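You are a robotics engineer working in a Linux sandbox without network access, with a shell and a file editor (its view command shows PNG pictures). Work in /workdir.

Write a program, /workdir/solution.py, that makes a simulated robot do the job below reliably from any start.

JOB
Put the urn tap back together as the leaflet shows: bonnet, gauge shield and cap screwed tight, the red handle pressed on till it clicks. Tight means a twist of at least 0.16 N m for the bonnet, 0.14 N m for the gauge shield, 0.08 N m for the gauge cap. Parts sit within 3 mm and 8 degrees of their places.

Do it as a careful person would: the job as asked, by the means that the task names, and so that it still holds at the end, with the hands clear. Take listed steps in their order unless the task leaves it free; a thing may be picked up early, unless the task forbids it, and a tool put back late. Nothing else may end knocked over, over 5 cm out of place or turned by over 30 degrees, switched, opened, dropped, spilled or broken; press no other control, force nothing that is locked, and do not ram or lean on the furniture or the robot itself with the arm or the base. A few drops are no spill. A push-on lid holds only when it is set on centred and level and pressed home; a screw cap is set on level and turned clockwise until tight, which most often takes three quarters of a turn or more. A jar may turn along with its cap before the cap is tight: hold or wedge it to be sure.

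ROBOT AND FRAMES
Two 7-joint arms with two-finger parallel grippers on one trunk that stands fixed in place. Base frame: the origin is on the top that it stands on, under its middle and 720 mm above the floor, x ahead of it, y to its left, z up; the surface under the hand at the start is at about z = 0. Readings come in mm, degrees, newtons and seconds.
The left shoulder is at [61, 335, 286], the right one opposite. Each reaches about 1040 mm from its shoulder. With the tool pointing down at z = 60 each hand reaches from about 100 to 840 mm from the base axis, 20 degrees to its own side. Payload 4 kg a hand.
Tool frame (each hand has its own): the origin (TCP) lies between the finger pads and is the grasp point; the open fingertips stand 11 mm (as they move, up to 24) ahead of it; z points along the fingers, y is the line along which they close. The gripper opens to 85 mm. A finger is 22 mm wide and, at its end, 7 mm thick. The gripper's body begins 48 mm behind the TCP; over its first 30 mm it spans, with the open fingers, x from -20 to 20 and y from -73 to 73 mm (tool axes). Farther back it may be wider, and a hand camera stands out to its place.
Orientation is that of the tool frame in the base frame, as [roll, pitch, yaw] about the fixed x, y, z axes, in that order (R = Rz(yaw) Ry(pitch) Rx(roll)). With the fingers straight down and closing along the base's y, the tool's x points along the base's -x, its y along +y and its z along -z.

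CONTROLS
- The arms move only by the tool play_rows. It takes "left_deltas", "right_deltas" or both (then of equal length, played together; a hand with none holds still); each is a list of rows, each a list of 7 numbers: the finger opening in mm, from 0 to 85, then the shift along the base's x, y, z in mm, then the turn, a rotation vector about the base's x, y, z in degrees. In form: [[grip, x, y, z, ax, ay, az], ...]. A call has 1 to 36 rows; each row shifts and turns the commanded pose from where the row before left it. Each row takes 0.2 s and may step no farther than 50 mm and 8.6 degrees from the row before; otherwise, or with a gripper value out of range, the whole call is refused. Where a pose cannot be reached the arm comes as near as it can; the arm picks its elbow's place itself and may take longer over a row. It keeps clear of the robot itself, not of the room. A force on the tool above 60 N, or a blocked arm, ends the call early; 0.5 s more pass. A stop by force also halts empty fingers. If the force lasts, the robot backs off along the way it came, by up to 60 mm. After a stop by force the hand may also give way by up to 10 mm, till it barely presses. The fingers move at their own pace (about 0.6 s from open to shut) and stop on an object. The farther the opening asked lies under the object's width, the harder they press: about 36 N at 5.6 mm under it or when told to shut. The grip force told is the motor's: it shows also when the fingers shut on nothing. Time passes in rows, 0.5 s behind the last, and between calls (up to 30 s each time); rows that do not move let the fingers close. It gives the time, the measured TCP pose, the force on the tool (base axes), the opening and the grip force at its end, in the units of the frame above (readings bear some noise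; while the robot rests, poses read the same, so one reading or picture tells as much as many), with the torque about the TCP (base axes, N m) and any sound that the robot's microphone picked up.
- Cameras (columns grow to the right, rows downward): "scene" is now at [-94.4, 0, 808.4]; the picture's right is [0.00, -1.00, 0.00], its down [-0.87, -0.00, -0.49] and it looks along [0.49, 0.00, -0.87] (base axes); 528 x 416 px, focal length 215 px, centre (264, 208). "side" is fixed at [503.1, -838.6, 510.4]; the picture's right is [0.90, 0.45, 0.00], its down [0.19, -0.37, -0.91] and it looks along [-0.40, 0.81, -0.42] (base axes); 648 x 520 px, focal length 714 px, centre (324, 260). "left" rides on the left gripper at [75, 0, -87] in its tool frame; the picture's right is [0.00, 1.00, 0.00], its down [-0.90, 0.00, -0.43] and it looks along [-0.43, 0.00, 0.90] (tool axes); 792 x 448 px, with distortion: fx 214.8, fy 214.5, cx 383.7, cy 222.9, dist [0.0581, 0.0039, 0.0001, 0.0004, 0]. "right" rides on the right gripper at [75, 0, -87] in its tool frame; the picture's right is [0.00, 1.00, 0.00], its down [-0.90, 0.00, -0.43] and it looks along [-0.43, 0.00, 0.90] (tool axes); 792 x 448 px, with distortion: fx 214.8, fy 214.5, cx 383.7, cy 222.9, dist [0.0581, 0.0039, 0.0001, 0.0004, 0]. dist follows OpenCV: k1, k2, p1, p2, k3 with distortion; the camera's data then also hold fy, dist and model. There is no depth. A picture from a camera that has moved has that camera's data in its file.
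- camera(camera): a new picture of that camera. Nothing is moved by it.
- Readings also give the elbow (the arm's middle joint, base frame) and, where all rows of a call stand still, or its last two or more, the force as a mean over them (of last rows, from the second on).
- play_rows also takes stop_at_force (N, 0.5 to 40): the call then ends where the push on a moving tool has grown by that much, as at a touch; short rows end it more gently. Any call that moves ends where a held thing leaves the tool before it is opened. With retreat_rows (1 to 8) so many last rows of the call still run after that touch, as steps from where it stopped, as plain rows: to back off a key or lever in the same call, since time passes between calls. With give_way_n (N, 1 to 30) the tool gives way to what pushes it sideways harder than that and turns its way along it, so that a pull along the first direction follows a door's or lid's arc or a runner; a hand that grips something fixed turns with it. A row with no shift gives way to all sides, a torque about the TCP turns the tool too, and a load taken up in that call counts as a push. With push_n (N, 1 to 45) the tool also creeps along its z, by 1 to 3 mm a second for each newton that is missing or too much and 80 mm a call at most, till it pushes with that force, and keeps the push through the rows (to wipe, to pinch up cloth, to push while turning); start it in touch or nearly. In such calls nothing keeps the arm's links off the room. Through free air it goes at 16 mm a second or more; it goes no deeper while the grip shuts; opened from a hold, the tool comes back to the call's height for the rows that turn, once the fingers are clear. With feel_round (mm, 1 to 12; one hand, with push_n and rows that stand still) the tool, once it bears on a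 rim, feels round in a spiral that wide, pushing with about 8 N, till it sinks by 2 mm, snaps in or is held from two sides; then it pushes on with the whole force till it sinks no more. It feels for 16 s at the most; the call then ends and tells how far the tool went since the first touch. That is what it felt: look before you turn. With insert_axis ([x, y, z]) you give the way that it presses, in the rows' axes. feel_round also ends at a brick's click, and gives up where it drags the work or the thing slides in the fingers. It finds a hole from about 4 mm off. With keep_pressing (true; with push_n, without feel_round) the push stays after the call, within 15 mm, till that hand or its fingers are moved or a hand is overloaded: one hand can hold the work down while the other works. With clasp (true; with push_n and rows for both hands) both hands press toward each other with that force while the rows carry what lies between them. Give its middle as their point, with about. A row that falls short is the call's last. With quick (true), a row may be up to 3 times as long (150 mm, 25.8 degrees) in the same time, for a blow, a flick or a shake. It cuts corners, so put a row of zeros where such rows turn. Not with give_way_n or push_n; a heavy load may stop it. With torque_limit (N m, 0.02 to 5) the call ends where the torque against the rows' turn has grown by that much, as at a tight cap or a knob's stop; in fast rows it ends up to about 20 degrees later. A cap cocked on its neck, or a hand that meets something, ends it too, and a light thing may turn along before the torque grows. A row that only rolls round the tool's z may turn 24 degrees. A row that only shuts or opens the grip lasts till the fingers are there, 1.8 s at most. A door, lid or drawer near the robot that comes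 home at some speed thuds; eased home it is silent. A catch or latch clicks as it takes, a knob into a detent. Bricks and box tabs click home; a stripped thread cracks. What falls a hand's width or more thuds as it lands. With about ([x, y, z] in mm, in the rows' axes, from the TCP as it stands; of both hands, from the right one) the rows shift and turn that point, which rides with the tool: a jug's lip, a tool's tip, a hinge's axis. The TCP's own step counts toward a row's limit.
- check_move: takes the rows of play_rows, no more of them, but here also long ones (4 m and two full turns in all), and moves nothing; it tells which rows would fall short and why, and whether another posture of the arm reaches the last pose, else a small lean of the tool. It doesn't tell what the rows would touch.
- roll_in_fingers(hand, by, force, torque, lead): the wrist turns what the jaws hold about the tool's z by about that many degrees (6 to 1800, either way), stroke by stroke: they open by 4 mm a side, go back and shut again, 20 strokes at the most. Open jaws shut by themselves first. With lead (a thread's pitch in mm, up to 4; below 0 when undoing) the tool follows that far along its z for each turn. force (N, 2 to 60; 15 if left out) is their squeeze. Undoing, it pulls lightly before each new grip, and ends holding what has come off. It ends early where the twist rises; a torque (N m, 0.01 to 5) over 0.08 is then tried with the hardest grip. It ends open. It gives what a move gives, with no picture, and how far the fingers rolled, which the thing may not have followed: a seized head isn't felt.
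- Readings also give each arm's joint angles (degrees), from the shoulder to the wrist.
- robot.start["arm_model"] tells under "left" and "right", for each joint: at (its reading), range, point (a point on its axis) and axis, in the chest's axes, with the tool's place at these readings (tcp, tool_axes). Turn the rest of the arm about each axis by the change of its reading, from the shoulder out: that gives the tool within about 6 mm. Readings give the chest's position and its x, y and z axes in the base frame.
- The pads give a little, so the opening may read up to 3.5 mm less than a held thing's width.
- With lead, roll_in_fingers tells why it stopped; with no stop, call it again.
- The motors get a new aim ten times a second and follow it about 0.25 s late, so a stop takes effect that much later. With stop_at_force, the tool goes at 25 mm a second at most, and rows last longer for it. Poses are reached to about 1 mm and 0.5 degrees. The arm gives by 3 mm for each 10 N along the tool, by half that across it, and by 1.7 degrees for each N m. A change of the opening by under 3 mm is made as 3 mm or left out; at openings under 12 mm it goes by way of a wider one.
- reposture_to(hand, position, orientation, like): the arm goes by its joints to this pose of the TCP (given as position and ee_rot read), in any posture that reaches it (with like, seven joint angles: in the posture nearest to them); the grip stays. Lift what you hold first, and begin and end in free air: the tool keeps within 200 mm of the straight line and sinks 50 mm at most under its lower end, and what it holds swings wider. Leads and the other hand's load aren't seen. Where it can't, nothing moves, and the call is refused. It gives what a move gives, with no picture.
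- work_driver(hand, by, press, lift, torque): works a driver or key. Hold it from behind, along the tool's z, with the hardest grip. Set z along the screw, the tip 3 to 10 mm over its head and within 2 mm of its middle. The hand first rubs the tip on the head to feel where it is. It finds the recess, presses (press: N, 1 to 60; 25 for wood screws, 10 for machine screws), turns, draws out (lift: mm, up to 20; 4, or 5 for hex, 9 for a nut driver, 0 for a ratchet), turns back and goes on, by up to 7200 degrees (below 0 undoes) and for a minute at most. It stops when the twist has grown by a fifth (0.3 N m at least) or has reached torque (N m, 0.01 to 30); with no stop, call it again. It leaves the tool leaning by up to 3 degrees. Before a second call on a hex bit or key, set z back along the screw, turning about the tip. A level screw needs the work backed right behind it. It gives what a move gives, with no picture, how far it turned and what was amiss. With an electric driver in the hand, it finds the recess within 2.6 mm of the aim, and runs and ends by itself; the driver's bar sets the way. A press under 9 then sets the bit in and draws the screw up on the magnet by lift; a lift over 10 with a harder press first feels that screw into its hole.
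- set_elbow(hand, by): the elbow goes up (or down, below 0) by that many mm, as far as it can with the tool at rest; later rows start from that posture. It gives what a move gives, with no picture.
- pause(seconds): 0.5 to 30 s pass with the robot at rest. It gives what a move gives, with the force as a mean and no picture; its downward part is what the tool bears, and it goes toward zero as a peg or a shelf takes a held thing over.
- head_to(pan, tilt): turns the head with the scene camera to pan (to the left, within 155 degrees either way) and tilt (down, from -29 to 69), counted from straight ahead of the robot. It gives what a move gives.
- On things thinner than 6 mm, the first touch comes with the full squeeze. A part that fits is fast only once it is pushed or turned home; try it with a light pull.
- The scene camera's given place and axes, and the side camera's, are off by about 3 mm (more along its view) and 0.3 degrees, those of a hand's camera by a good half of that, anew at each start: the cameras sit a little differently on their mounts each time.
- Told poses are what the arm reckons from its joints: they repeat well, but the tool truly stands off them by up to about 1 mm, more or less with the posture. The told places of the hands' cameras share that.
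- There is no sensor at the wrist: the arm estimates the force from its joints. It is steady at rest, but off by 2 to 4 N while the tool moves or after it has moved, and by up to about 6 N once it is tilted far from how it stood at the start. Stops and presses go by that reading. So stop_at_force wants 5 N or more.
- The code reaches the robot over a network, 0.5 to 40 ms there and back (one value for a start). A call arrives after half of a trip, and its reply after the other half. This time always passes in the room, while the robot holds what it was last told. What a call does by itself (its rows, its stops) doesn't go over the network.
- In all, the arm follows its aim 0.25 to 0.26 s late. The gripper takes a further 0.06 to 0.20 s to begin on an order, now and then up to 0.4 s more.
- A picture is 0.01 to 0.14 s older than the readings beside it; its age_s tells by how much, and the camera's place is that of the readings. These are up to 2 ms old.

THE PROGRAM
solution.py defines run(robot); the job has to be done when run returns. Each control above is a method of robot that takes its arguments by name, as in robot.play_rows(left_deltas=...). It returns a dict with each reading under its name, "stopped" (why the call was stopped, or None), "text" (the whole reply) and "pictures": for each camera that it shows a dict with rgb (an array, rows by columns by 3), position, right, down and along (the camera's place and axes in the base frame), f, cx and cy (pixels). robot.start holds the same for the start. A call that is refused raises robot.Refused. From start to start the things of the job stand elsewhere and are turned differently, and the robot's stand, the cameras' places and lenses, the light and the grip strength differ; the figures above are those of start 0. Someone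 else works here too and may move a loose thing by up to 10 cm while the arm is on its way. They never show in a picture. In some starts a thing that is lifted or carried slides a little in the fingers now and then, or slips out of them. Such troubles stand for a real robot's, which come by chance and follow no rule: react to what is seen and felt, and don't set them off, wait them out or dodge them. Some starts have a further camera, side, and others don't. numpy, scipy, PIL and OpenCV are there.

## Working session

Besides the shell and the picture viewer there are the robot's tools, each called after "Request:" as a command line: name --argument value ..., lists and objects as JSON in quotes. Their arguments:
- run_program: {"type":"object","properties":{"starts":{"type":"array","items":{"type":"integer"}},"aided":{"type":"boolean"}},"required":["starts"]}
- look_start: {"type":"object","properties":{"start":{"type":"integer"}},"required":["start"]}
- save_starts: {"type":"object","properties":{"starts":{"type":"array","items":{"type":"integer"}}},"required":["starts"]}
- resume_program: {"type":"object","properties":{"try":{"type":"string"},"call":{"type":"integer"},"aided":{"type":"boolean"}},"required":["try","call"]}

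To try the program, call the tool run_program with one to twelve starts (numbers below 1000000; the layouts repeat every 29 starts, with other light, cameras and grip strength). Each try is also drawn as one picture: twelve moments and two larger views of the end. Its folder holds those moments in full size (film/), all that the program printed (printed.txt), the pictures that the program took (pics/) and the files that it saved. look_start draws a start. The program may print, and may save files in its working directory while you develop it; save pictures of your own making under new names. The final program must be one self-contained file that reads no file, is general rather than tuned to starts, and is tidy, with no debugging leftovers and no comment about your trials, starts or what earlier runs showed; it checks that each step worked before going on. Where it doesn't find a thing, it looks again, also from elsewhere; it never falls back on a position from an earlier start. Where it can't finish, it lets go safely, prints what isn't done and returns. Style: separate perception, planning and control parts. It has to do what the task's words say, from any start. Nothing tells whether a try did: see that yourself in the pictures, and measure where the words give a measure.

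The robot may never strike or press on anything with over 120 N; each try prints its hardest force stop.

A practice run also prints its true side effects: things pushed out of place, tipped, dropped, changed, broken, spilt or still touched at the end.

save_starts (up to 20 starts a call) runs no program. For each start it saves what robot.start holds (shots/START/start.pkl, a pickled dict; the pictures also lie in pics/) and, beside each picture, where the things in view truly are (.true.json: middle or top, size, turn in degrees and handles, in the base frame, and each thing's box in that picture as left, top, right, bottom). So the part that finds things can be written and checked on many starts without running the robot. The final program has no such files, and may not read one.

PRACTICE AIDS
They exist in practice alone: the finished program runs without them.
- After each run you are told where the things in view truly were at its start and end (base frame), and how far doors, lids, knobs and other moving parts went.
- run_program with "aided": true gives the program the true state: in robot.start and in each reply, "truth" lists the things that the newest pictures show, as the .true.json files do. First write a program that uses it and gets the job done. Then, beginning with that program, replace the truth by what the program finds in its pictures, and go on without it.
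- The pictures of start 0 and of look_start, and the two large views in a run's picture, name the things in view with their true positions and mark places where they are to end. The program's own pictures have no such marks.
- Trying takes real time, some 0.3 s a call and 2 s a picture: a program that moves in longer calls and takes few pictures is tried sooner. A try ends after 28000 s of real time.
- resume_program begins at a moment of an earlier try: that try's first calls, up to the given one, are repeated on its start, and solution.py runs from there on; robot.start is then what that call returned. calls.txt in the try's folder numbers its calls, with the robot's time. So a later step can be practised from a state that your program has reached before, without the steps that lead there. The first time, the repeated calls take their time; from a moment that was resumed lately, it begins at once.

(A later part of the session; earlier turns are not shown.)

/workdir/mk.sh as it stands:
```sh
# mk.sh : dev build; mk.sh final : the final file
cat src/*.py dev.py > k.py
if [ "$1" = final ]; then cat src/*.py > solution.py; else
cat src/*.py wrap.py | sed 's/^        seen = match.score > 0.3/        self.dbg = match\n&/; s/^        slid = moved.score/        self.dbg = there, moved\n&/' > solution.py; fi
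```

```bash
cd /workdir; sed -n 302,360p runs/067_start89/trace.txt | cut -c1-200; grep -n "does not sit" -B45 runs/067_start92/trace.txt | cut -c1-200
```

```text
264  374.9 !! TROUBLE in assemble the hand does not reach its place
264  374.9 >> recover 
265  384.8 r play (3, array([ 0.,  0., 45.]))  -> [ 96.4 -35.7 125.2] F [ 1.9 -1.6 -0.7] w 40.0 31.2 q [36, 30, -64, 127, 39, 46, 10]   
265  384.8 >> set_down 
266  384.8 PIC 42 right
266  384.8 E35 SIGHT_LOAD 0.1s bonnet slid False 0.72 0.74 held [ 0.2  0.  30.8] ax [  0.   -0.  -57.3] | [ 96.2 -35.6 115.2] tilt 0 yaw -0
268  389.6 r play (16, array([193.6, 135.1,   0. ]))  -> [289.9  99.8 124.5] F [2.6 0.  0.1] w 40.0 31.1 q [46, 38, -25, 93, 18, 53, -62]   
269  391.1 r play (5, array([  0. ,   0. , -59.3]))  -> [290.2  99.6  65.3] F [ 0.7 -0.6 -0.2] w 40.0 30.6 q [48, 43, -22, 96, 20, 44, -64]   
270  391.1 PIC 43 right
270  391.1 E36 SIGHT_LOAD 0.1s bonnet slid False 0.74 0.75 held [ 0.2  0.  30.8] ax [  0.   -0.  -57.3] | [290.4  99.8  55.3] tilt 1 yaw -120
271  392.0 r play (1, array([  0.,   0., -15.]))  -> [289.4 100.   50.3] F [ 2.  -0.7 -1.3] w 40.0 31.1 q [48, 44, -22, 97, 22, 43, -65]   
272  393.9 r play (7, array([  0. ,   0. , -20.3])) {'stop_at_force': 6.0} -> [290.1 100.3  31.1] F [ 1.8 -0.5  1.9] w 40.0 30.4 q [48, 46, -21, 97, 23, 40, -66]   
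273  394.8 r play (1, array([0., 0., 0.]))  -> [290.1  99.8  30.4] F [ 3.  -0.3 -0.6] w 52.0 0.1 q [48, 46, -21, 97, 23, 40, -66]   
274  396.7 r play (7, array([ 0.,  0., 55.]))  -> [289.8 100.1  85.8] F [2.4 0.7 0.3] w 52.0 0.0 q [47, 41, -23, 95, 20, 47, -63]   
274  396.7 >> assemble =================== bonnet
276  398.6 r play (3, array([-64.8, -37.4,   0. ]))  -> [224.8  62.5  85.9] F [ 0.9 -0.1 -1.5] w 52.0 0.0 q [48, 36, -27, 108, 23, 41, -58]   
277  399.5 r play (2, array([0. , 0. , 5.1]))  -> [225.8  62.5  90.6] F [ 1.6  0.5 -0.2] w 52.0 0.0 q [48, 36, -27, 107, 23, 42, -58]   
277  399.5 >> take right cost 0.5 lean 0
278  399.5 PIC 44 right
278  399.5 E37 SIGHT 0.2s bonnet [290.6 100.4  20.5] tilt 0 yaw -120
279  401.9 r play (8, array([ 65.6,  37.9, -15.2]))  -> [291.3 100.6  75.1] F [ 1.6 -0.2  0. ] w 52.0 0.0 q [44, 43, -27, 95, 24, 47, -52]   
280  401.9 PIC 45 right
280  401.9 E38 SIGHT 0.8s bonnet [290.6 100.4  20.5] tilt 0 yaw -120
281  403.4 r play (1, array([0., 0., 0.]))  -> [291.2 100.5  75.3] F [ 1.6 -0.1 -0.1] w 52.0 0.2 q [44, 43, -27, 95, 24, 47, -52]   
282  406.9 r play (15, array([  0.,   0., -45.])) {'stop_at_force': 6.0} -> [291.  100.3  30.3] F [ 0.4 -0.4  0.1] w 52.0 0.0 q [46, 47, -24, 97, 27, 41, -54]   
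283  407.8 r play (1, array([0., 0., 0.]))  -> [290.9 100.4  30.5] F [ 0.5 -1.  -0.3] w 40.8 35.7 q [46, 47, -24, 97, 27, 41, -54]   
284  409.1 r play (4, array([0., 0., 0.]))  -> [291.  100.4  30.5] F [ 0.4 -0.9 -0.3] w 40.8 36.1 q [46, 47, -24, 97, 27, 41, -54]   
285  409.8 r play (1, array([0., 0., 4.]))  -> [290.7 100.1  34. ] F [ 1.6 -0.3 -1.2] w 40.8 35.4 q [46, 47, -24, 97, 26, 42, -53]   
286  411.1 r play (4, array([ 0.,  0., 45.]))  -> [291.  100.5  79.9] F [ 1.9 -0.1 -2.1] w 40.8 35.5 q [45, 43, -27, 95, 24, 48, -51]   
288  413.5 r play (7, array([  0.,   0., 100.]))  -> [290.8 101.  179.9] F [ 0.8 -0.3 -1.4] w 40.8 35.5 q [42, 35, -32, 88, 19, 62, -48]   
289  415.6 r play (8, array([ -98.5, -176.5,    0. ]))  -> [192.3 -76.5 179.5] F [ 2.6 -0.5 -1.4] w 40.8 36.5 q [22, 12, -46, 124, 11, 48, -15]   
290  416.5 r play (2, array([ 0.,  0., -3.]))  -> [192.2 -75.7 176.4] F [ 2.9  0.2 -0.8] w 40.8 35.8 q [23, 13, -46, 124, 12, 48, -16]   
290  416.5 >> lower 
291  416.5 PIC 46 right
291  416.5 E39 SIGHT_LOAD 0.1s bonnet slid False 0.71 0.72 held [-0.3  0.  30.5] ax [ -0.1  -0.  -57.3] | [192.  -76.  166.6] tilt 0 yaw -91
292  418.6 r play (7, array([38.1, 64.6,  0. ]))  -> [230.7 -11.1 176.3] F [ 2.1  0.4 -0.7] w 40.8 35.8 q [28, 23, -43, 112, 19, 52, -22]   
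293  418.6 PIC 47 right
293  418.6 E40 SIGHT_LOAD 0.1s bonnet slid False 0.74 0.73 held [-0.3  0.  30.5] ax [ -0.1  -0.  -57.3] | [230.5 -11.3 166.5] tilt 0 yaw -90
293  418.6 E41 SIGHT_TARGET 0.2s meets [231.2 -11.6  80.4] rests [230.2 -11.8  69.4] tap [230.3 -11.9  -0.1]
294  419.7 r play (1, array([ 0.3, -1.1,  0. ]))  -> [230.8 -12.4 176.3] F [2.8 0.4 0. ] w 40.8 35.6 q [28, 22, -43, 112, 19, 52, -21]   
295  422.0 r play (9, array([  0.2,   0.2, -53.9]))  -> [230.6 -12.2 121.8] F [ 1.5 -0.3 -1.5] w 40.8 35.9 q [33, 28, -38, 117, 25, 43, -27]   
296  422.7 r play (1, array([ 0.3,  0. , -0.9])) {'stop_at_force': 6.0} -> [231.6 -12.  121.9] F [ 0.8  0.4 -0.3] w 40.8 36.2 q [33, 28, -38, 117, 25, 43, -27]   
297  423.4 r play (1, array([-0.3, -0.1, -2.5])) {'stop_at_force': 6.0} -> [231.  -12.  118.9] F [0.5 1.1 0.1] w 40.8 34.8 q [33, 28, -38, 117, 25, 42, -27]   
298  424.1 r play (1, array([ 0.,  0., -1.])) {'stop_at_force': 6.0} -> [230.9 -12.3 117.5] F [0.7 0.5 0.1] w 40.8 35.5 q [33, 29, -38, 117, 25, 42, -27]   
299  424.9 r play (1, array([ 0. ,  0. , -1.1])) {'stop_at_force': 6.0} -> [230.9 -12.3 117.6] F [0.6 0.5 0. ] w 40.8 35.3 q [33, 28, -38, 117, 25, 42, -27]   
300  425.6 r play (1, array([ 0. ,  0. , -2.7])) {'stop_at_force': 6.0} -> [230.9 -12.5 114.5] F [ 2.3 -0.4 -0.1] w 40.8 36.0 q [34, 29, -38, 118, 26, 42, -27]   
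301  426.3 r play (1, array([ 0.1,  0.2, -1.1])) {'stop_at_force': 6.0} -> [230.8 -12.7 113.2] F [ 2.  -1.   0.4] w 40.8 35.9 q [34, 29, -38, 118, 26, 42, -28]   
302  427.2 r play (2, array([0.3, 0.5, 9.2]))  -> [231.2 -11.4 123. ] F [ 2.  -0.4 -1.7] w 40.8 35.4 q [33, 28, -38, 117, 25, 43, -26]   
303  427.9 r play (1, array([-0.1, -0.5, -2.1])) {'stop_at_force': 6.0} -> [231.5 -12.5 120.3] F [ 2.7 -1.  -1.5] w 40.8 35.7 q [33, 28, -38, 117, 25, 43, -27]   
304  428.6 r play (1, array([-0.2,  0.2, -0.9])) {'stop_at_force': 6.0} -> [231.2 -11.5 118.8] F [ 2.4  0.1 -0.7] w 40.8 35.8 q [33, 28, -38, 117, 25, 43, -27]   
305  429.3 r play (1, array([ 0. , -0.4, -0.9])) {'stop_at_force': 6.0} -> [231.6 -12.5 119.1] F [ 1.9  1.2 -0.3] w 40.8 35.4 q [33, 28, -38, 117, 25, 42, -27]   
306  430.1 r play (1, array([-0.3,  0.2, -2.7])) {'stop_at_force': 6.0} -> [230.8 -11.6 115.9] F [ 1.6  0.2 -1.2] w 40.8 35.6 q [34, 29, -38, 117, 25, 42, -27]   
307  430.8 r play (1, array([ 0.2, -0.3, -1. ])) {'stop_at_force': 6.0} -> [230.6 -12.3 114.6] F [2.1 0.3 0. ] w 40.8 35.1 q [34, 29, -38, 118, 26, 42, -27]   
308  431.5 r play (1, array([ 0.3,  0.1, -1.2])) {'stop_at_force': 6.0} -> [231.5 -12.1 113.5] F [ 2.1 -0.8 -0.4] w 40.8 36.1 q [34, 29, -37, 118, 26, 42, -27]   
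309  432.4 r play (2, array([-0.4, -0.1,  8.9]))  -> [231.3 -11.9 122.6] F [ 2.1 -0.9 -1.6] w 40.8 36.2 q [33, 28, -38, 117, 25, 43, -26]   
310  433.1 r play (1, array([-0.1, -0.2, -1.7])) {'stop_at_force': 6.0} -> [230.2 -12.5 121.1] F [ 1.9  1.  -0.8] w 40.8 35.6 q [33, 28, -38, 117, 25, 43, -27]   
311  433.8 r play (1, array([ 0.5,  0.2, -1.7])) {'stop_at_force': 6.0} -> [230.8 -12.5 118.4] F [-1.  -0.1  0.6] w 40.8 35.3 q [33, 28, -38, 117, 25, 42, -27]   
312  434.6 r play (1, array([ 0.2,  0.2, -0.5])) {'stop_at_force': 6.0} -> [231.  -12.4 118.7] F [-1.1 -0.2  0.7] w 40.8 35.7 q [33, 28, -38, 117, 25, 42, -27]   
313  435.3 r play (1, array([ 0. ,  0. , -2.3])) {'stop_at_force': 6.0} -> [231.2 -12.1 116.3] F [ 2.4 -0.3 -1.3] w 40.8 35.8 q [34, 29, -38, 117, 25, 42, -27]   
225-197  264.7 E27 SIGHT_LOAD 0.1s stem slid False 0.25 0.26 held [ 0.7  0.  53.9] ax [ -0.1  -0.  -57.3] | [230.2  56.6  95.4] tilt 0 yaw -16
226-198  266.8 r play (7, array([ 0. ,  0. , 38.1]))  -> [229.9  57.  159.8] F [-0.1  1.3  0.1] w 7.9 37.6 q [45, 28, -29, 103, 17, 53, -23]   
227-200  268.3 r play (4, array([-38.7, -62.9,   0. ]))  -> [190.8  -6.3 159.5] F [ 1.6  0.6 -0.1] w 7.9 37.9 q [43, 20, -32, 116, 14, 47, -23]   
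228-200  268.3 >> lower 
229-201  268.3 PIC 32 right
230-201  268.3 E28 SIGHT_LOAD 0.2s stem slid False 0.14 0.47 held [ 0.7  0.  53.9] ax [ -0.1  -0.  -57.3] | [191.1  -5.8 131.9] tilt 0 yaw -15
231-202  270.4 r play (7, array([38.3, 64.5,  0.1]))  -> [228.9  58.4 159.3] F [1.2 0.9 0.3] w 7.9 37.6 q [46, 29, -29, 103, 17, 53, -23]   
232-203  270.4 PIC 33 right
233-203  270.4 E29 SIGHT_LOAD 0.2s stem slid False 0.35 0.40 held [ 0.7  0.  53.9] ax [ -0.1  -0.  -57.3] | [229.2  58.9 131.7] tilt 0 yaw -15
234-203  270.4 E30 SIGHT_TARGET 0.2s meets [230.   58.8  79.4] rests [230.   58.8  65.9] tap [229.8  58.4  -0.1]
235-204  271.5 r play (1, array([1.3, 0.6, 0. ]))  -> [230.6  59.1 159.6] F [1.3 0.4 0.1] w 7.9 37.7 q [46, 29, -29, 102, 17, 53, -22]   
236-205  272.6 r play (3, array([ -0.4,  -0.1, -14.8]))  -> [229.6  58.5 144.4] F [ 0.9 -0.4 -0.2] w 7.9 37.9 q [46, 30, -28, 104, 18, 51, -23]   
237-206  273.3 r play (1, array([ 0.4,  0.4, -1.1])) {'stop_at_force': 6.0} -> [230.   59.3 143.6] F [1.1 0.2 0.2] w 7.9 37.6 q [46, 30, -28, 104, 18, 51, -23]   
238-207  274.0 r play (1, array([ 0. ,  0. , -1.8])) {'stop_at_force': 6.0} -> [230.   59.4 142.6] F [ 1.6 -0.1  0.7] w 7.9 37.8 q [46, 30, -28, 104, 18, 50, -24]   
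239-208  274.7 r play (1, array([ 0.1, -0.2, -2.3])) {'stop_at_force': 6.0} -> [230.5  59.  140. ] F [ 1.9 -0.1  1.2] w 7.9 38.1 q [46, 30, -28, 104, 18, 50, -24]   
240-209  275.4 r play (1, array([ 0. ,  0. , -1.2])) {'stop_at_force': 6.0} -> [230.7  59.  138.8] F [ 1.7 -0.3  1.6] w 7.9 37.7 q [46, 31, -28, 104, 18, 50, -24]   
241-210  276.1 r play (1, array([-0.3,  0. , -1.5])) {'stop_at_force': 6.0} -> [230.6  59.2 137.4] F [ 1.9 -0.2  1.5] w 7.9 38.0 q [46, 31, -28, 104, 18, 50, -24]   
242-211  276.9 r play (1, array([-0.3, -0.1, -1.6])) {'stop_at_force': 6.0} -> [229.5  59.  135.1] F [ 1.6 -0.1  1.6] w 7.9 37.9 q [47, 31, -28, 104, 18, 49, -24]   
243-212  277.8 r play (2, array([0.7, 0. , 9.7]))  -> [230.9  58.8 145.4] F [1.6 0.9 0.3] w 7.9 38.0 q [46, 30, -28, 104, 18, 51, -23]   
244-213  278.5 r play (1, array([-0.4,  0.1, -2.1])) {'stop_at_force': 6.0} -> [230.1  59.2 142.7] F [ 1.4  1.2 -0.1] w 7.9 38.4 q [46, 30, -28, 104, 18, 50, -23]   
245-214  279.2 r play (1, array([ 0. ,  0. , -0.9])) {'stop_at_force': 6.0} -> [230.3  59.1 142.6] F [1.3 1.1 0. ] w 7.9 37.5 q [46, 30, -28, 104, 18, 50, -23]   
246-215  279.9 r play (1, array([ 0. ,  0. , -2.3])) {'stop_at_force': 6.0} -> [230.4  58.8 139.1] F [ 1.4  1.2 -0.2] w 7.9 38.2 q [46, 30, -28, 104, 18, 50, -24]   
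247-216  280.6 r play (1, array([ 0. ,  0. , -0.3])) {'stop_at_force': 6.0} -> [230.5  58.8 139.4] F [ 1.4  1.2 -0.2] w 7.9 37.9 q [46, 30, -28, 104, 18, 50, -24]   
248-217  281.3 r play (1, array([-0.2,  0.1, -2.1])) {'stop_at_force': 6.0} -> [230.3  59.2 136.9] F [ 1.5  1.7 -0.1] w 7.9 37.7 q [47, 31, -28, 104, 18, 50, -24]   
249-218  282.0 r play (1, array([ 0. ,  0. , -1.1])) {'stop_at_force': 6.0} -> [230.5  59.3 135.9] F [1.8 1.7 0.2] w 7.9 37.5 q [47, 31, -28, 104, 18, 50, -24]   
250-219  283.9 r play (7, array([ 0. ,  0. , -6.5])) {'stop_at_force': 6.0} -> [229.6  59.6 129.7] F [1.5 0.8 0. ] w 7.9 38.0 q [47, 31, -28, 105, 19, 48, -24]   
251-220  285.2 r play (4, array([ 0. ,  0. , -9.9])) {'stop_at_force': 6.0} -> [230.4  59.9 122.2] F [1.9 1.  3.7] w 7.9 37.2 q [47, 32, -27, 105, 19, 47, -24]   
252-221  285.2 PIC 34 right
253-221  285.2 E31 SIGHT_LOAD 0.1s stem slid False 0.31 0.39 held [ 0.7  0.  53.9] ax [ -0.1  -0.  -57.3] | [230.7  60.4  94.6] tilt 0 yaw -15
254-222  286.5 r play (1, array([0., 0., 0.]))  -> [230.2  58.7 119.8] F [1.6 0.6 2. ] w 18.0 0.2 q [47, 32, -27, 106, 19, 47, -24]   
255-223  287.8 r play (4, array([ 0. ,  0. , 35.9]))  -> [229.9  59.3 156. ] F [ 1.   0.3 -0.1] w 17.6 0.0 q [46, 29, -29, 103, 17, 53, -23]  thud 
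256-223  287.8 >> inspect 
257-225  288.9 r play (1, array([-0.7, -0.1,  0. ]))  -> [229.5  59.3 155.4] F [ 1.   0.3 -0.1] w 17.6 0.0 q [46, 29, -29, 103, 17, 53, -23]   
258-226  289.8 r play (2, array([0. , 0. , 4.5]))  -> [229.6  59.2 160.4] F [0.8 0.6 0.4] w 17.6 0.0 q [46, 29, -29, 102, 16, 53, -22]   
259-227  289.8 PIC 35 right
260-228  291.7 r play (7, array([-38.2, -64.5,   0. ]))  -> [190.9  -5.7 160.5] F [ 1.7  0.1 -0.3] w 17.6 0.1 q [44, 20, -31, 116, 14, 47, -23]   
261-229  291.7 PIC 36 right
262-229  291.7 MATCH score 0.30 col 0.00 off [3.8 4.7 7.1] | [233.7  63.5  98.7] tilt 1 yaw -91
263-229  291.7 E32 SIGHT_FITTED 0.2s stem False | none
264-231  295.9 r play (17, array([38.2, 64.5,  0. ]))  -> [229.2  58.7 159.7] F [-0.2 -0.7 -0.2] w 17.6 0.2 q [67, 25, 1, 104, 0, 51, -126]   
265-232  295.9 PIC 37 right
266-233  297.8 r play (7, array([-36.7,  65.4,   0. ]))  -> [192.6 124.4 160.5] F [ 2.4  0.6 -0.2] w 17.6 0.1 q [73, 30, -1, 94, 1, 55, -135]   
267-234  297.8 PIC 38 right
268-234  297.8 MATCH score 0.36 col 0.00 off [ 2.  -1.2 -0.9] | [231.7  56.3  90.7] tilt 2 yaw -91
269-234  297.8 E33 SIGHT_FITTED 0.1s stem False | none
270:234  297.8 !! TROUBLE in assemble it does not sit in its place
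```

```bash
cd /workdir; sed -n 17,204p src/p_job.py
```

```text
    def __init__(self, robot):
        self.arms = Body(robot).arms
        self.scene = Scene([arm.model.foot for arm in self.arms.values()])
        self.planner = Planner(self.scene, {hand: arm.model for hand, arm in self.arms.items()})
        self.arm = None  # the one that is not parked
        self.spots = {name: [] for name in PARTS}  # where each part has been put down
        self.failed_grips = []
        self.surveys = 0  # how often the table has been looked over in this step

    # ---- getting about

    def routes(self, arm, goal):
        return self.planner.routes(arm.hand, arm.aim, arm.twist, goal, hand_points(arm.opening, arm.load),
                                   lowest=0 if arm.load else ABOVE_THE_TAP + 25)

    @staticmethod
    def follow(arm, legs):
        for leg, shift in zip(legs, (CAREFUL, FAST, CAREFUL)):
            if max(arm.aim.gap(leg[-1])) > 0.5:
                arm.move(*leg, shift=shift, rest=int(leg is legs[-1] or max(leg[-1].gap(legs[-1][-1])) < 0.5))

    def park(self, arm):
        """Take an arm out of the way, high and to its own side."""
        goal = arm.model.station(*PARK)
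        climbs = self.planner.climbs(arm.hand, arm.aim, max(arm.aim.p[2], goal.p[2] + 40))
        ways = chain(islice(self.routes(arm, goal), 0, 15, 2) if self.scene.clutter is not None else (),
                     ([up, arm.model.arc(up[-1], goal, arm.twist), [goal]] for up in climbs))
        if legs := next((legs for legs in ways if arm.reaches(sum(legs, []))), None):
            self.follow(arm, legs)
        else:
            arm.play(arm.steps(climbs[0], CAREFUL))
            if not arm.reposture(goal.at_height(climbs[0][-1].p[2])):
                raise Trouble("the arm finds no way to its side")
        if abs(arm.joints - arm.usual_posture(arm.aim)).max() > 30:
            arm.reposture(arm.aim)
        self.arm = None

    def begin(self, plans):
        """Go to the first pose of the first plan that an arm can carry out, and return that plan, or None."""
        if self.arm:
            self.arm.raise_elbow()
        for plan in islice(plans, PLANS_A_CHOICE):
            arm = self.arms[plan.hand]
            if self.arm not in (None, arm):
                self.park(self.arm)
            if not arm.load and abs(arm.opening - plan.opening) > 3:
                arm.set_opening(plan.opening)
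            routes = (legs for legs in islice(self.routes(arm, plan.poses[0]), 3 * ROUTES_A_PLAN)
                      if self.planner.arm_stays_clear(arm.hand, arm.joints, [arm.aim, *sum(legs, []), *plan.poses[1:]]))
            for legs in islice(routes, ROUTES_A_PLAN):
                if arm.reaches(sum(legs, []) + plan.poses[1:]):
                    self.arm = arm
                    self.follow(arm, legs)
                    return plan
        return None

    # ---- looking

    def survey(self, name):
        """Look over the whole table, from further places too if the part or the tap is not seen."""
        if self.arm:
            self.park(self.arm)
        self.surveys += 1
        views = []
        for stations in SURVEYS:
            for arm in self.arms.values():
                self.arm = arm
                arm.set_opening(85)
                for station in stations:
                    way = arm.model.arc(arm.aim, arm.model.station(*station), arm.twist)
                    if arm.reaches(way):
                        arm.move(*way, shift=FAST, rest=1)
                        views.append(arm.picture())
                self.park(arm)
            self.scene.survey(views)
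            if name in self.scene.loose:
                return
        raise Trouble("it is not to be seen" if self.scene.tap else "the tap is not to be seen")

    def loaded_picture(self):
        """Take a picture, make sure in it that the held part has not slid, and return what else it shows."""
        arm, view = self.arm, self.arm.picture()
        if self.scene.sight_load(arm.load, view, arm.pose, arm.opening):
            raise Trouble("it has slid in the fingers")
        return view.cover(arm.load.kind.shape.placed(arm.pose @ arm.load.pose))

    # ---- handling parts

    def grasp(self, name, part, grip):
        """Go slowly to the grip, close the fingers on a part that has this pose, and return the load."""
        arm, kind, opening = self.arm, PARTS[name], self.arm.opening
        if not arm.creep(grip.p - arm.aim.p) and arm.pose.gap(grip)[0] > 2.5:
            self.failed_grips.append(grip)
            raise Trouble("the fingers met something on their way to it")
        held = arm.pose.inverse() @ part
        endwise = abs(held.axis[1]) > 0.7
        arm.close_to(kind.height - 4 if endwise else kind.squeeze)
        self.scene.loose.pop(name, None)
        if not (arm.holds and (kind.height if endwise else kind.width) - 5 < arm.opening < opening - 5):
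            self.failed_grips.append(grip)
            self.scene.rule_out(name, part)
            raise Trouble("the fingers did not close on it")
        held = held.turned(swing(held.axis, held.axis * (Y if endwise else X + Z)), fingertips(arm.opening) * Z)
        self.scene.handled[name] = Load(name, held.shifted(-held.apply(kind.middle) * Y), part.apply(kind.middle))
        return self.scene.handled[name]

    def worth_a_try(self, plan):
        """Whether a plan's grip, or one much like it, has not yet failed twice."""
        return sum(distance < 12 and angle < 25 for distance, angle in map(plan.poses[3].gap, self.failed_grips)) < 2

    def take(self, name, plan, views):
        """Add two looks to the views of a part and take it as planned; tells whether it was where the plan has it."""
        arm = self.arm
        part = self.scene.loose[name] = plan.part
        for poses in ([], plan.poses[1:3]):
            if poses:
                arm.move(*(part @ plan.part.inverse() @ pose for pose in poses), rest=1)
            views.append(arm.picture())
            if not self.scene.sight(name, views):
                return False
            part = self.scene.loose[name]
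            distance, angle = part.gap(plan.part)
            if distance > 4 or angle > 12 or angle_between(part.axis, plan.part.axis) > 5:
                return False
        near, grip, lifted, out = (part @ plan.part.inverse() @ pose for pose in plan.poses[2:])
        arm.move(near)
        arm.load = self.grasp(name, part, grip)
        arm.move(lifted, shift=2 * SLOW)
        arm.move(out, rest=1)
        return True

    def take_back(self, step, inserters):
        """Take a part that is not right in the tap, and lift it out."""
        part = self.scene.loose.pop(step.part)
        plan = self.begin(self.planner.extractions(step, part, inserters))
        if not plan:
            raise Trouble("no hand can get at it")
        arm = self.arm
        arm.move(*plan.poses[1:3])
        load = self.grasp(step.part, part, plan.poses[3])
        if step.torque:
            self.unscrew(load.kind)
        arm.load = load
        arm.move(arm.aim.shifted(10 * Z), shift=SLOW)
        self.rise(step)

    def set_down(self, inserters):
        """Put the held part on a free spot, upright if the grip allows."""
        arm, load = self.arm, self.arm.load
        self.scene.sight_load(load, arm.picture(), arm.pose, arm.opening)
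        plan = self.begin(self.planner.set_downs(arm.hand, arm.aim, load, arm.opening, inserters,
                                                 self.spots[load.name]))
        if not plan:
            raise Trouble("there is no place to put it down")
        self.spots[load.name].append(plan.part.apply(load.kind.middle))
        planned = load.pose
        self.scene.sight_load(load, arm.picture(), arm.pose, arm.opening)
        down = plan.poses[1] @ planned @ load.pose.inverse()
        down = down.shifted(max(1 - down.apply(hand_points(arm.opening))[:, 2].min(), 0) * Z)
        arm.move(down.shifted(20 * Z))
        arm.creep(-20.3 * Z)
        arm.let_go(plan.opening)
        self.scene.loose[load.name] = plan.part
        arm.move(arm.aim.backed(STAND_OFF + 10), shift=3 * SLOW)

    def fetch(self, step, inserters):
        """Get a part into a hand that reaches the tap, upright and held from straight above."""
        if step.part in self.scene.loose and self.scene.loose[step.part].p[2] > 50:
            self.take_back(step, inserters)
            self.set_down(inserters)
        views = []
        for _ in range(MOVES_A_FETCH):
            if step.part not in self.scene.loose:
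                views.clear()
                self.survey(step.part)
            plan = self.begin(filter(self.worth_a_try, self.planner.fetches(step.part, inserters)))
            if not plan:
                del self.scene.loose[step.part]
                raise Trouble("no hand can get at it")
            if self.take(step.part, plan, views):
                if plan.direct:
                    return
                views.clear()
                self.set_down(inserters)
        if step.part in self.scene.loose:
            self.scene.rule_out(step.part, self.scene.loose.pop(step.part))
        raise Trouble("it could not be got into a good grip")
```

```bash
cd /workdir; sed -n 270,420p runs/067_start92/trace.txt | grep -E "TROUBLE|SIGHT|MATCH|>>|REFUSED|roll|stopped|thud|snap|push_n|SURVEY" | cut -c1-220 | head -40; ls runs/067_start92/pics | sed -n 60,80p
```

```text
234  297.8 !! TROUBLE in assemble it does not sit in its place
234  297.8 >> recover 
236  299.2 >> inspect 
241  302.9 MATCH score 0.26 col 0.00 off [ 1.5 -2.  -0.5] | [231.4  56.4  91.1] tilt 0 yaw -91
241  302.9 E34 SIGHT_FITTED 0.1s stem False | none
246  312.1 MATCH score 0.30 col 0.00 off [-3.   1.1  0.5] | [226.9  59.6  92.1] tilt 0 yaw -91
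246  312.1 E35 SIGHT_FITTED 0.1s stem False | none
246  312.1 >> assemble =================== stem
246  312.1 >> survey 
281  358.2 E36 SURVEY 11.7s wall 702.5 tap (array([229.8,  58.4,  -0.1]), np.float64(-90.7)) block [258.5 181.3   0.3]
285  386.2 >> take right cost 16.4 lean 0
286  386.2 E37 SIGHT 0.0s stem [270.7 104.7   6.6] tilt 97 yaw -58
288  388.0 E38 SIGHT 0.0s stem [270.7 104.7   6.6] tilt 97 yaw -58
294  396.9 >> set_down 
295  396.9 E39 SIGHT_LOAD 0.1s stem slid False 0.25 0.22 held [ 6.6 -0.  14.3] ax [-56.8   0.    7.4] | [263.8 102.   56.3] tilt 97 yaw -79
300  403.3 E40 SIGHT_LOAD 0.2s stem slid False 0.21 0.20 held [ 6.6 -0.  14.3] ax [-56.8   0.    7.4] | [ 259.7 -139.8   41.2] tilt 97 yaw -169
302  406.4 r play (7, array([  0. ,   0. , -20.3])) {'stop_at_force': 6.0} -> [ 278.7 -136.1   24.5] F [0.6 0.5 1.1] w 15.8 37.6 q [28, 34, -17, 134, 34, 16, -65] stopped in row 7 (right hand): the force on the tool chan
313  434.7 >> take left cost 6.0 lean 40
314  434.7 E41 SIGHT 0.1s stem [ 260.8 -142.1    6.8] tilt 97 yaw -161
319  446.4 >> take left cost 7.0 lean 41
320  446.4 E42 SIGHT 0.3s stem [ 261.5 -142.9    7.9] tilt 97 yaw -154
328  470.6 >> take right cost 8.7 lean 0
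329  470.6 E43 SIGHT 0.4s stem [ 261.6 -142.8    8. ] tilt 97 yaw -154
331  472.7 E44 SIGHT 0.4s stem [ 261.3 -142.9    7.1] tilt 97 yaw -154
337  481.9 >> set_down 
338  481.9 E45 SIGHT_LOAD 0.2s stem slid False 0.81 0.80 held [38.  -0.  15.1] ax [-56.9   0.    6.9] | [ 261.6 -142.3   56.1] tilt 97 yaw -154
343  490.7 E46 SIGHT_LOAD 0.2s stem slid False 0.85 0.84 held [38.  -0.  15.1] ax [-56.9   0.    6.9] | [349.9 310.3  41.8] tilt 97 yaw -154
350  500.2 >> take right cost 5.4 lean 40
351  500.2 E47 SIGHT 0.1s stem [350.  309.8   6.7] tilt 97 yaw -154
353  502.0 E48 SIGHT 0.3s stem [349.7 310.1   6.8] tilt 97 yaw -155
359  511.0 >> set_down 
360  511.0 E49 SIGHT_LOAD 0.2s stem slid False 0.78 0.62 held [22.9  0.  42.4] ax [-48.   -0.  -31.3] | [322.9 297.7  45.4] tilt 97 yaw -154
365  520.6 E50 SIGHT_LOAD 0.2s stem slid False 0.83 0.74 held [22.9  0.  42.4] ax [-48.   -0.  -31.3] | [ 199.7 -139.6   41.8] tilt 97 yaw -35
1082_left.png
1087_left.json
1087_left.png
1089_left.json
1089_left.png
109_left.json
109_left.png
121_left.json
121_left.png
127_left.json
127_left.png
129_left.json
129_left.png
141_left.json
141_left.png
148_left.json
148_left.png
150_left.json
150_left.png
164_right.json
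164_right.png
```

```bash
cd /workdir; ls runs/067_start92/pics | grep png | sort -n | sed -n 30,42p; grep -n "def zoom" -A14 dev.py; grep -n "STEPS" -B22 -A16 src/c_models.py | sed -n 1,70p
```

```text
166_right.png
178_right.png
181_right.png
191_right.png
197_right.png
199_right.png
225_right.png
229_right.png
232_right.png
251_right.png
257_right.png
259_right.png
262_right.png
13:def zoom(v,centre,half=50,k=5,pts=(),gain=1.0,cols=((0,0,255),(255,0,0),(0,255,255),(255,0,255))):
14-    c=np.round(v.project(np.array(centre,float)) if len(centre)==3 else centre).astype(int)
15-    hx,hy=(half,half) if np.isscalar(half) else half
16-    M=np.array([[k,0,(hx-c[0])*k],[0,k,(hy-c[1])*k]],float)
17-    im=cv2.warpAffine(cv2.convertScaleAbs(v.rgb[:,:,::-1],alpha=gain),M,(int(2*hx*k),int(2*hy*k)),flags=cv2.INTER_CUBIC)
18-    for P,col in zip(pts,cols):
19-        P=np.asarray(P,float)
20-        if len(P)==0: continue
21-        for u in (v.project(P) if P.shape[-1]==3 else P).reshape(-1,2):
22-            u=M@[*u,1]
23-            if abs(u).max()<5000: cv2.circle(im,(int(u[0]*8),int(u[1]*8)),8,col,-1,cv2.LINE_AA,3)
24-    return im
25-def circ(c,r,n=60,R=np.eye(3)):
26-    a=np.linspace(0,2*np.pi,n,endpoint=False); return np.array(c)+r*np.stack([np.cos(a),np.sin(a),0*a],1)@R.T
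27-def seg(a,b,n=20): return np.linspace(np.array(a,float),np.array(b,float),n)
103-@dataclass(frozen=True)
104-class Step:
105-    """One picture of the leaflet: a part, its place along the pipe, and the heights of its underside on its way in."""
106-    part: str
107-    x: float
108-    meets: float  # where it first has to fit into or over something
109-    rests: float  # where it is let go, or its thread begins
110-    home: float  # where it ends
111-    over: str = ""  # the part that it has to fit first; otherwise that is the socket
112-    centred: float = 0.0  # where it has to be over the socket's middle, if that differs
113-    torque: float = 0.0  # the twist that it is screwed down with, N m
114-    clicks: bool = False
115-    play: float = 2.5  # how far above where it rests it may stop and still be in
116-    slack: float = 3.0  # how far above its place it may seem to be in a picture
117-    sunk: bool = False  # it ends out of the light, deep in its socket
118-
119-    @property
120-    def clears(self):
121-        """The height of what stands in its place before it."""
122-        return step_of(self.over).home + PARTS[self.over].height if self.over else self.meets
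123-
124-
125:STEPS = (Step("cup", 0, WIDE_RIM, 58.5, 57.5),
126-         Step("stem", 0, 79.5, 66, 65.5, over="cup", slack=3.5),
127-         Step("spring", 0, 118, 85, 83, over="stem", slack=8),
128-         Step("bonnet", 0, 80.5, 69.5, 64.3, over="stem", centred=73, torque=0.3, play=5),
129-         Step("handle", 0, 118, 109, 106, over="stem", clicks=True, slack=6),
130-         Step("seal", NARROW_X, NARROW_RIM, 86.3, 66, play=1.4, sunk=True),
131-         Step("tube", NARROW_X, NARROW_RIM, 74.3, 74, slack=7),
132-         Step("shield", NARROW_X, 165, 88, 82, over="tube", centred=94, torque=0.3, play=6),
133-         Step("cap", NARROW_X, 178, 177, 172, over="shield", torque=0.2, play=4))
134-
135-
136-def step_of(name):
137:    return next(step for step in STEPS if step.part == name)
138-
139-
140-MAST = Shape(Lathe([(0, 50), (45, 50)]), Lathe([(45, 38), (85, 38)]), Block([-105, -27, 85], [77, 27, 105]),
141-             (Lathe([(0, 18), (660, 18)]), at(z=105, R=turn(Y, -14))))
142-ARM_FOOT = Shape(Lathe([(0, 48), (290, 48)]))
143-
144-CAMERA, PAD_HALF = np.array([75.0, 0, -87]), 11.0  # in the tool frame
145-HAND_BODY = np.vstack(
146-    [block.skin(14) for block in (Block([20, -17, -116], [99, 17, -78]), Block([-64, -25, -119], [-38, 25, -76]),
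147-                                  Block([-45, -48, -174], [79, 48, -141]))]
148-    + [ring_samples(44 if z > -170 else 54, z, 22)[0] for z in range(-95, -370, -22)])
149-FINGER_EDGES = np.array([
150-    [[10.32, 48.62, 8.04], [9.83, 42.35, 8.48]], [[8.15, 42.65, 10.84], [-4.46, 42.65, 11.04]],
151-    [[-11.2, 42.65, 5.08], [-11.26, 42.65, -23.98]], [[10.17, 49.48, 2.24], [11.1, 48.51, 7.34]],
152-    [[6.67, 55.95, -21.04], [6.93, 55.62, -5.07]], [[16.74, 33.31, -62.78], [16.71, 40.26, -54.6]],
153-    [[9.62, 14.66, -48.32], [9.47, 7.72, -48.25]], [[9.65, 6.94, -48.6], [9.55, 0.95, -50.16]],
```

```bash
cd /workdir; python3 - <<'EOF'
import cv2,numpy as np
ims=[cv2.imread(f'runs/067_start92/pics/{n}_right.png')[170:370,284:484] for n in (232,251,257,259)]
cv2.imwrite('v/s92.png',cv2.resize(np.hstack(ims),None,fx=2.2,fy=2.2,interpolation=cv2.INTER_CUBIC))
EOF
```

```text
(no output)
```

View /workdir/v/s92.png

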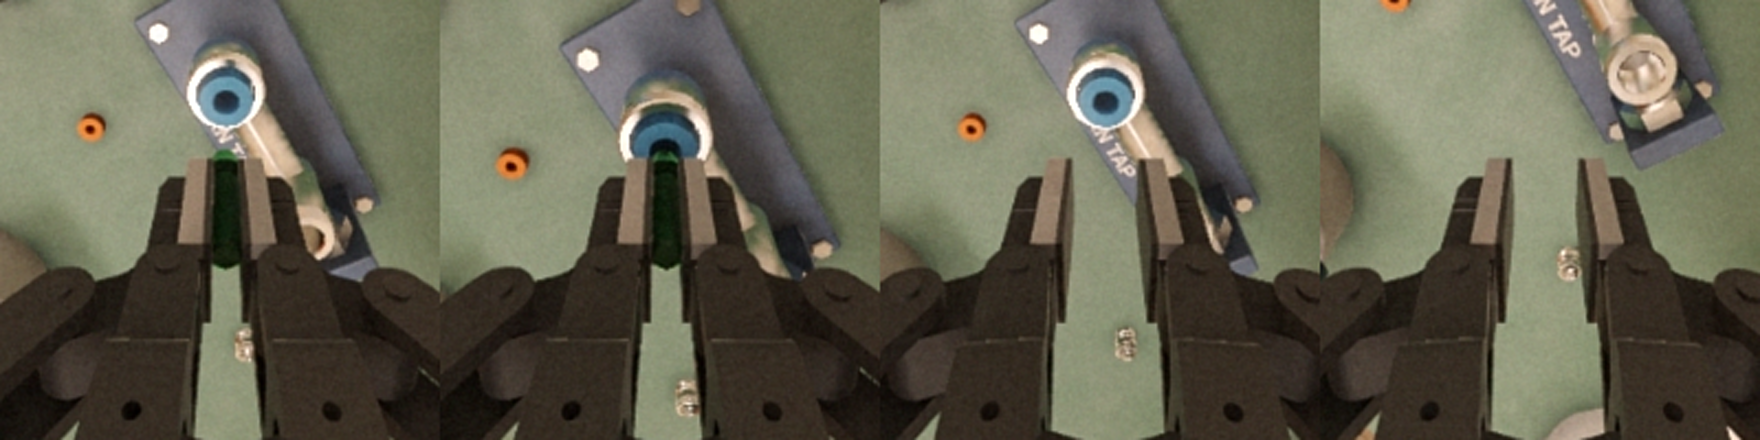

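```bash
cd /workdir; sh mk.sh final; python3 -m pyflakes solution.py 2>&1 | head; python3 -c "import solution"; wc solution.py; awk 'length>120' solution.py | wc -l; grep -nE "print|open\(|imwrite|truth|trace" solution.py
```

```text
python3.13: No module named pyflakes
  2192  13080 110111 solution.py
0
578:    footprint: float = 0.0  # how well its patch on the table's map stands out
792:def footprint_peaks(kind, tilt, views, favour, floor, count=4):
793:    """Places and yaws where a patch of a thing's colour, as large as its footprint, has bare table round it."""
848:            peaks[tilt] = footprint_peaks(kind, tilt, views, favour, floor)
852:            matches[-1].footprint = response * (0.7 if tilt and not kind.long else 1)
1002:            return match.score * match.colour * match.footprint * 0.3 ** self.doubts(kind, match.pose)
2163:                print(f"{PARTS[step.part].label}: {trouble}")
2188:            print("Not done:", ", ".join(PARTS[step.part].label for step in left))
```

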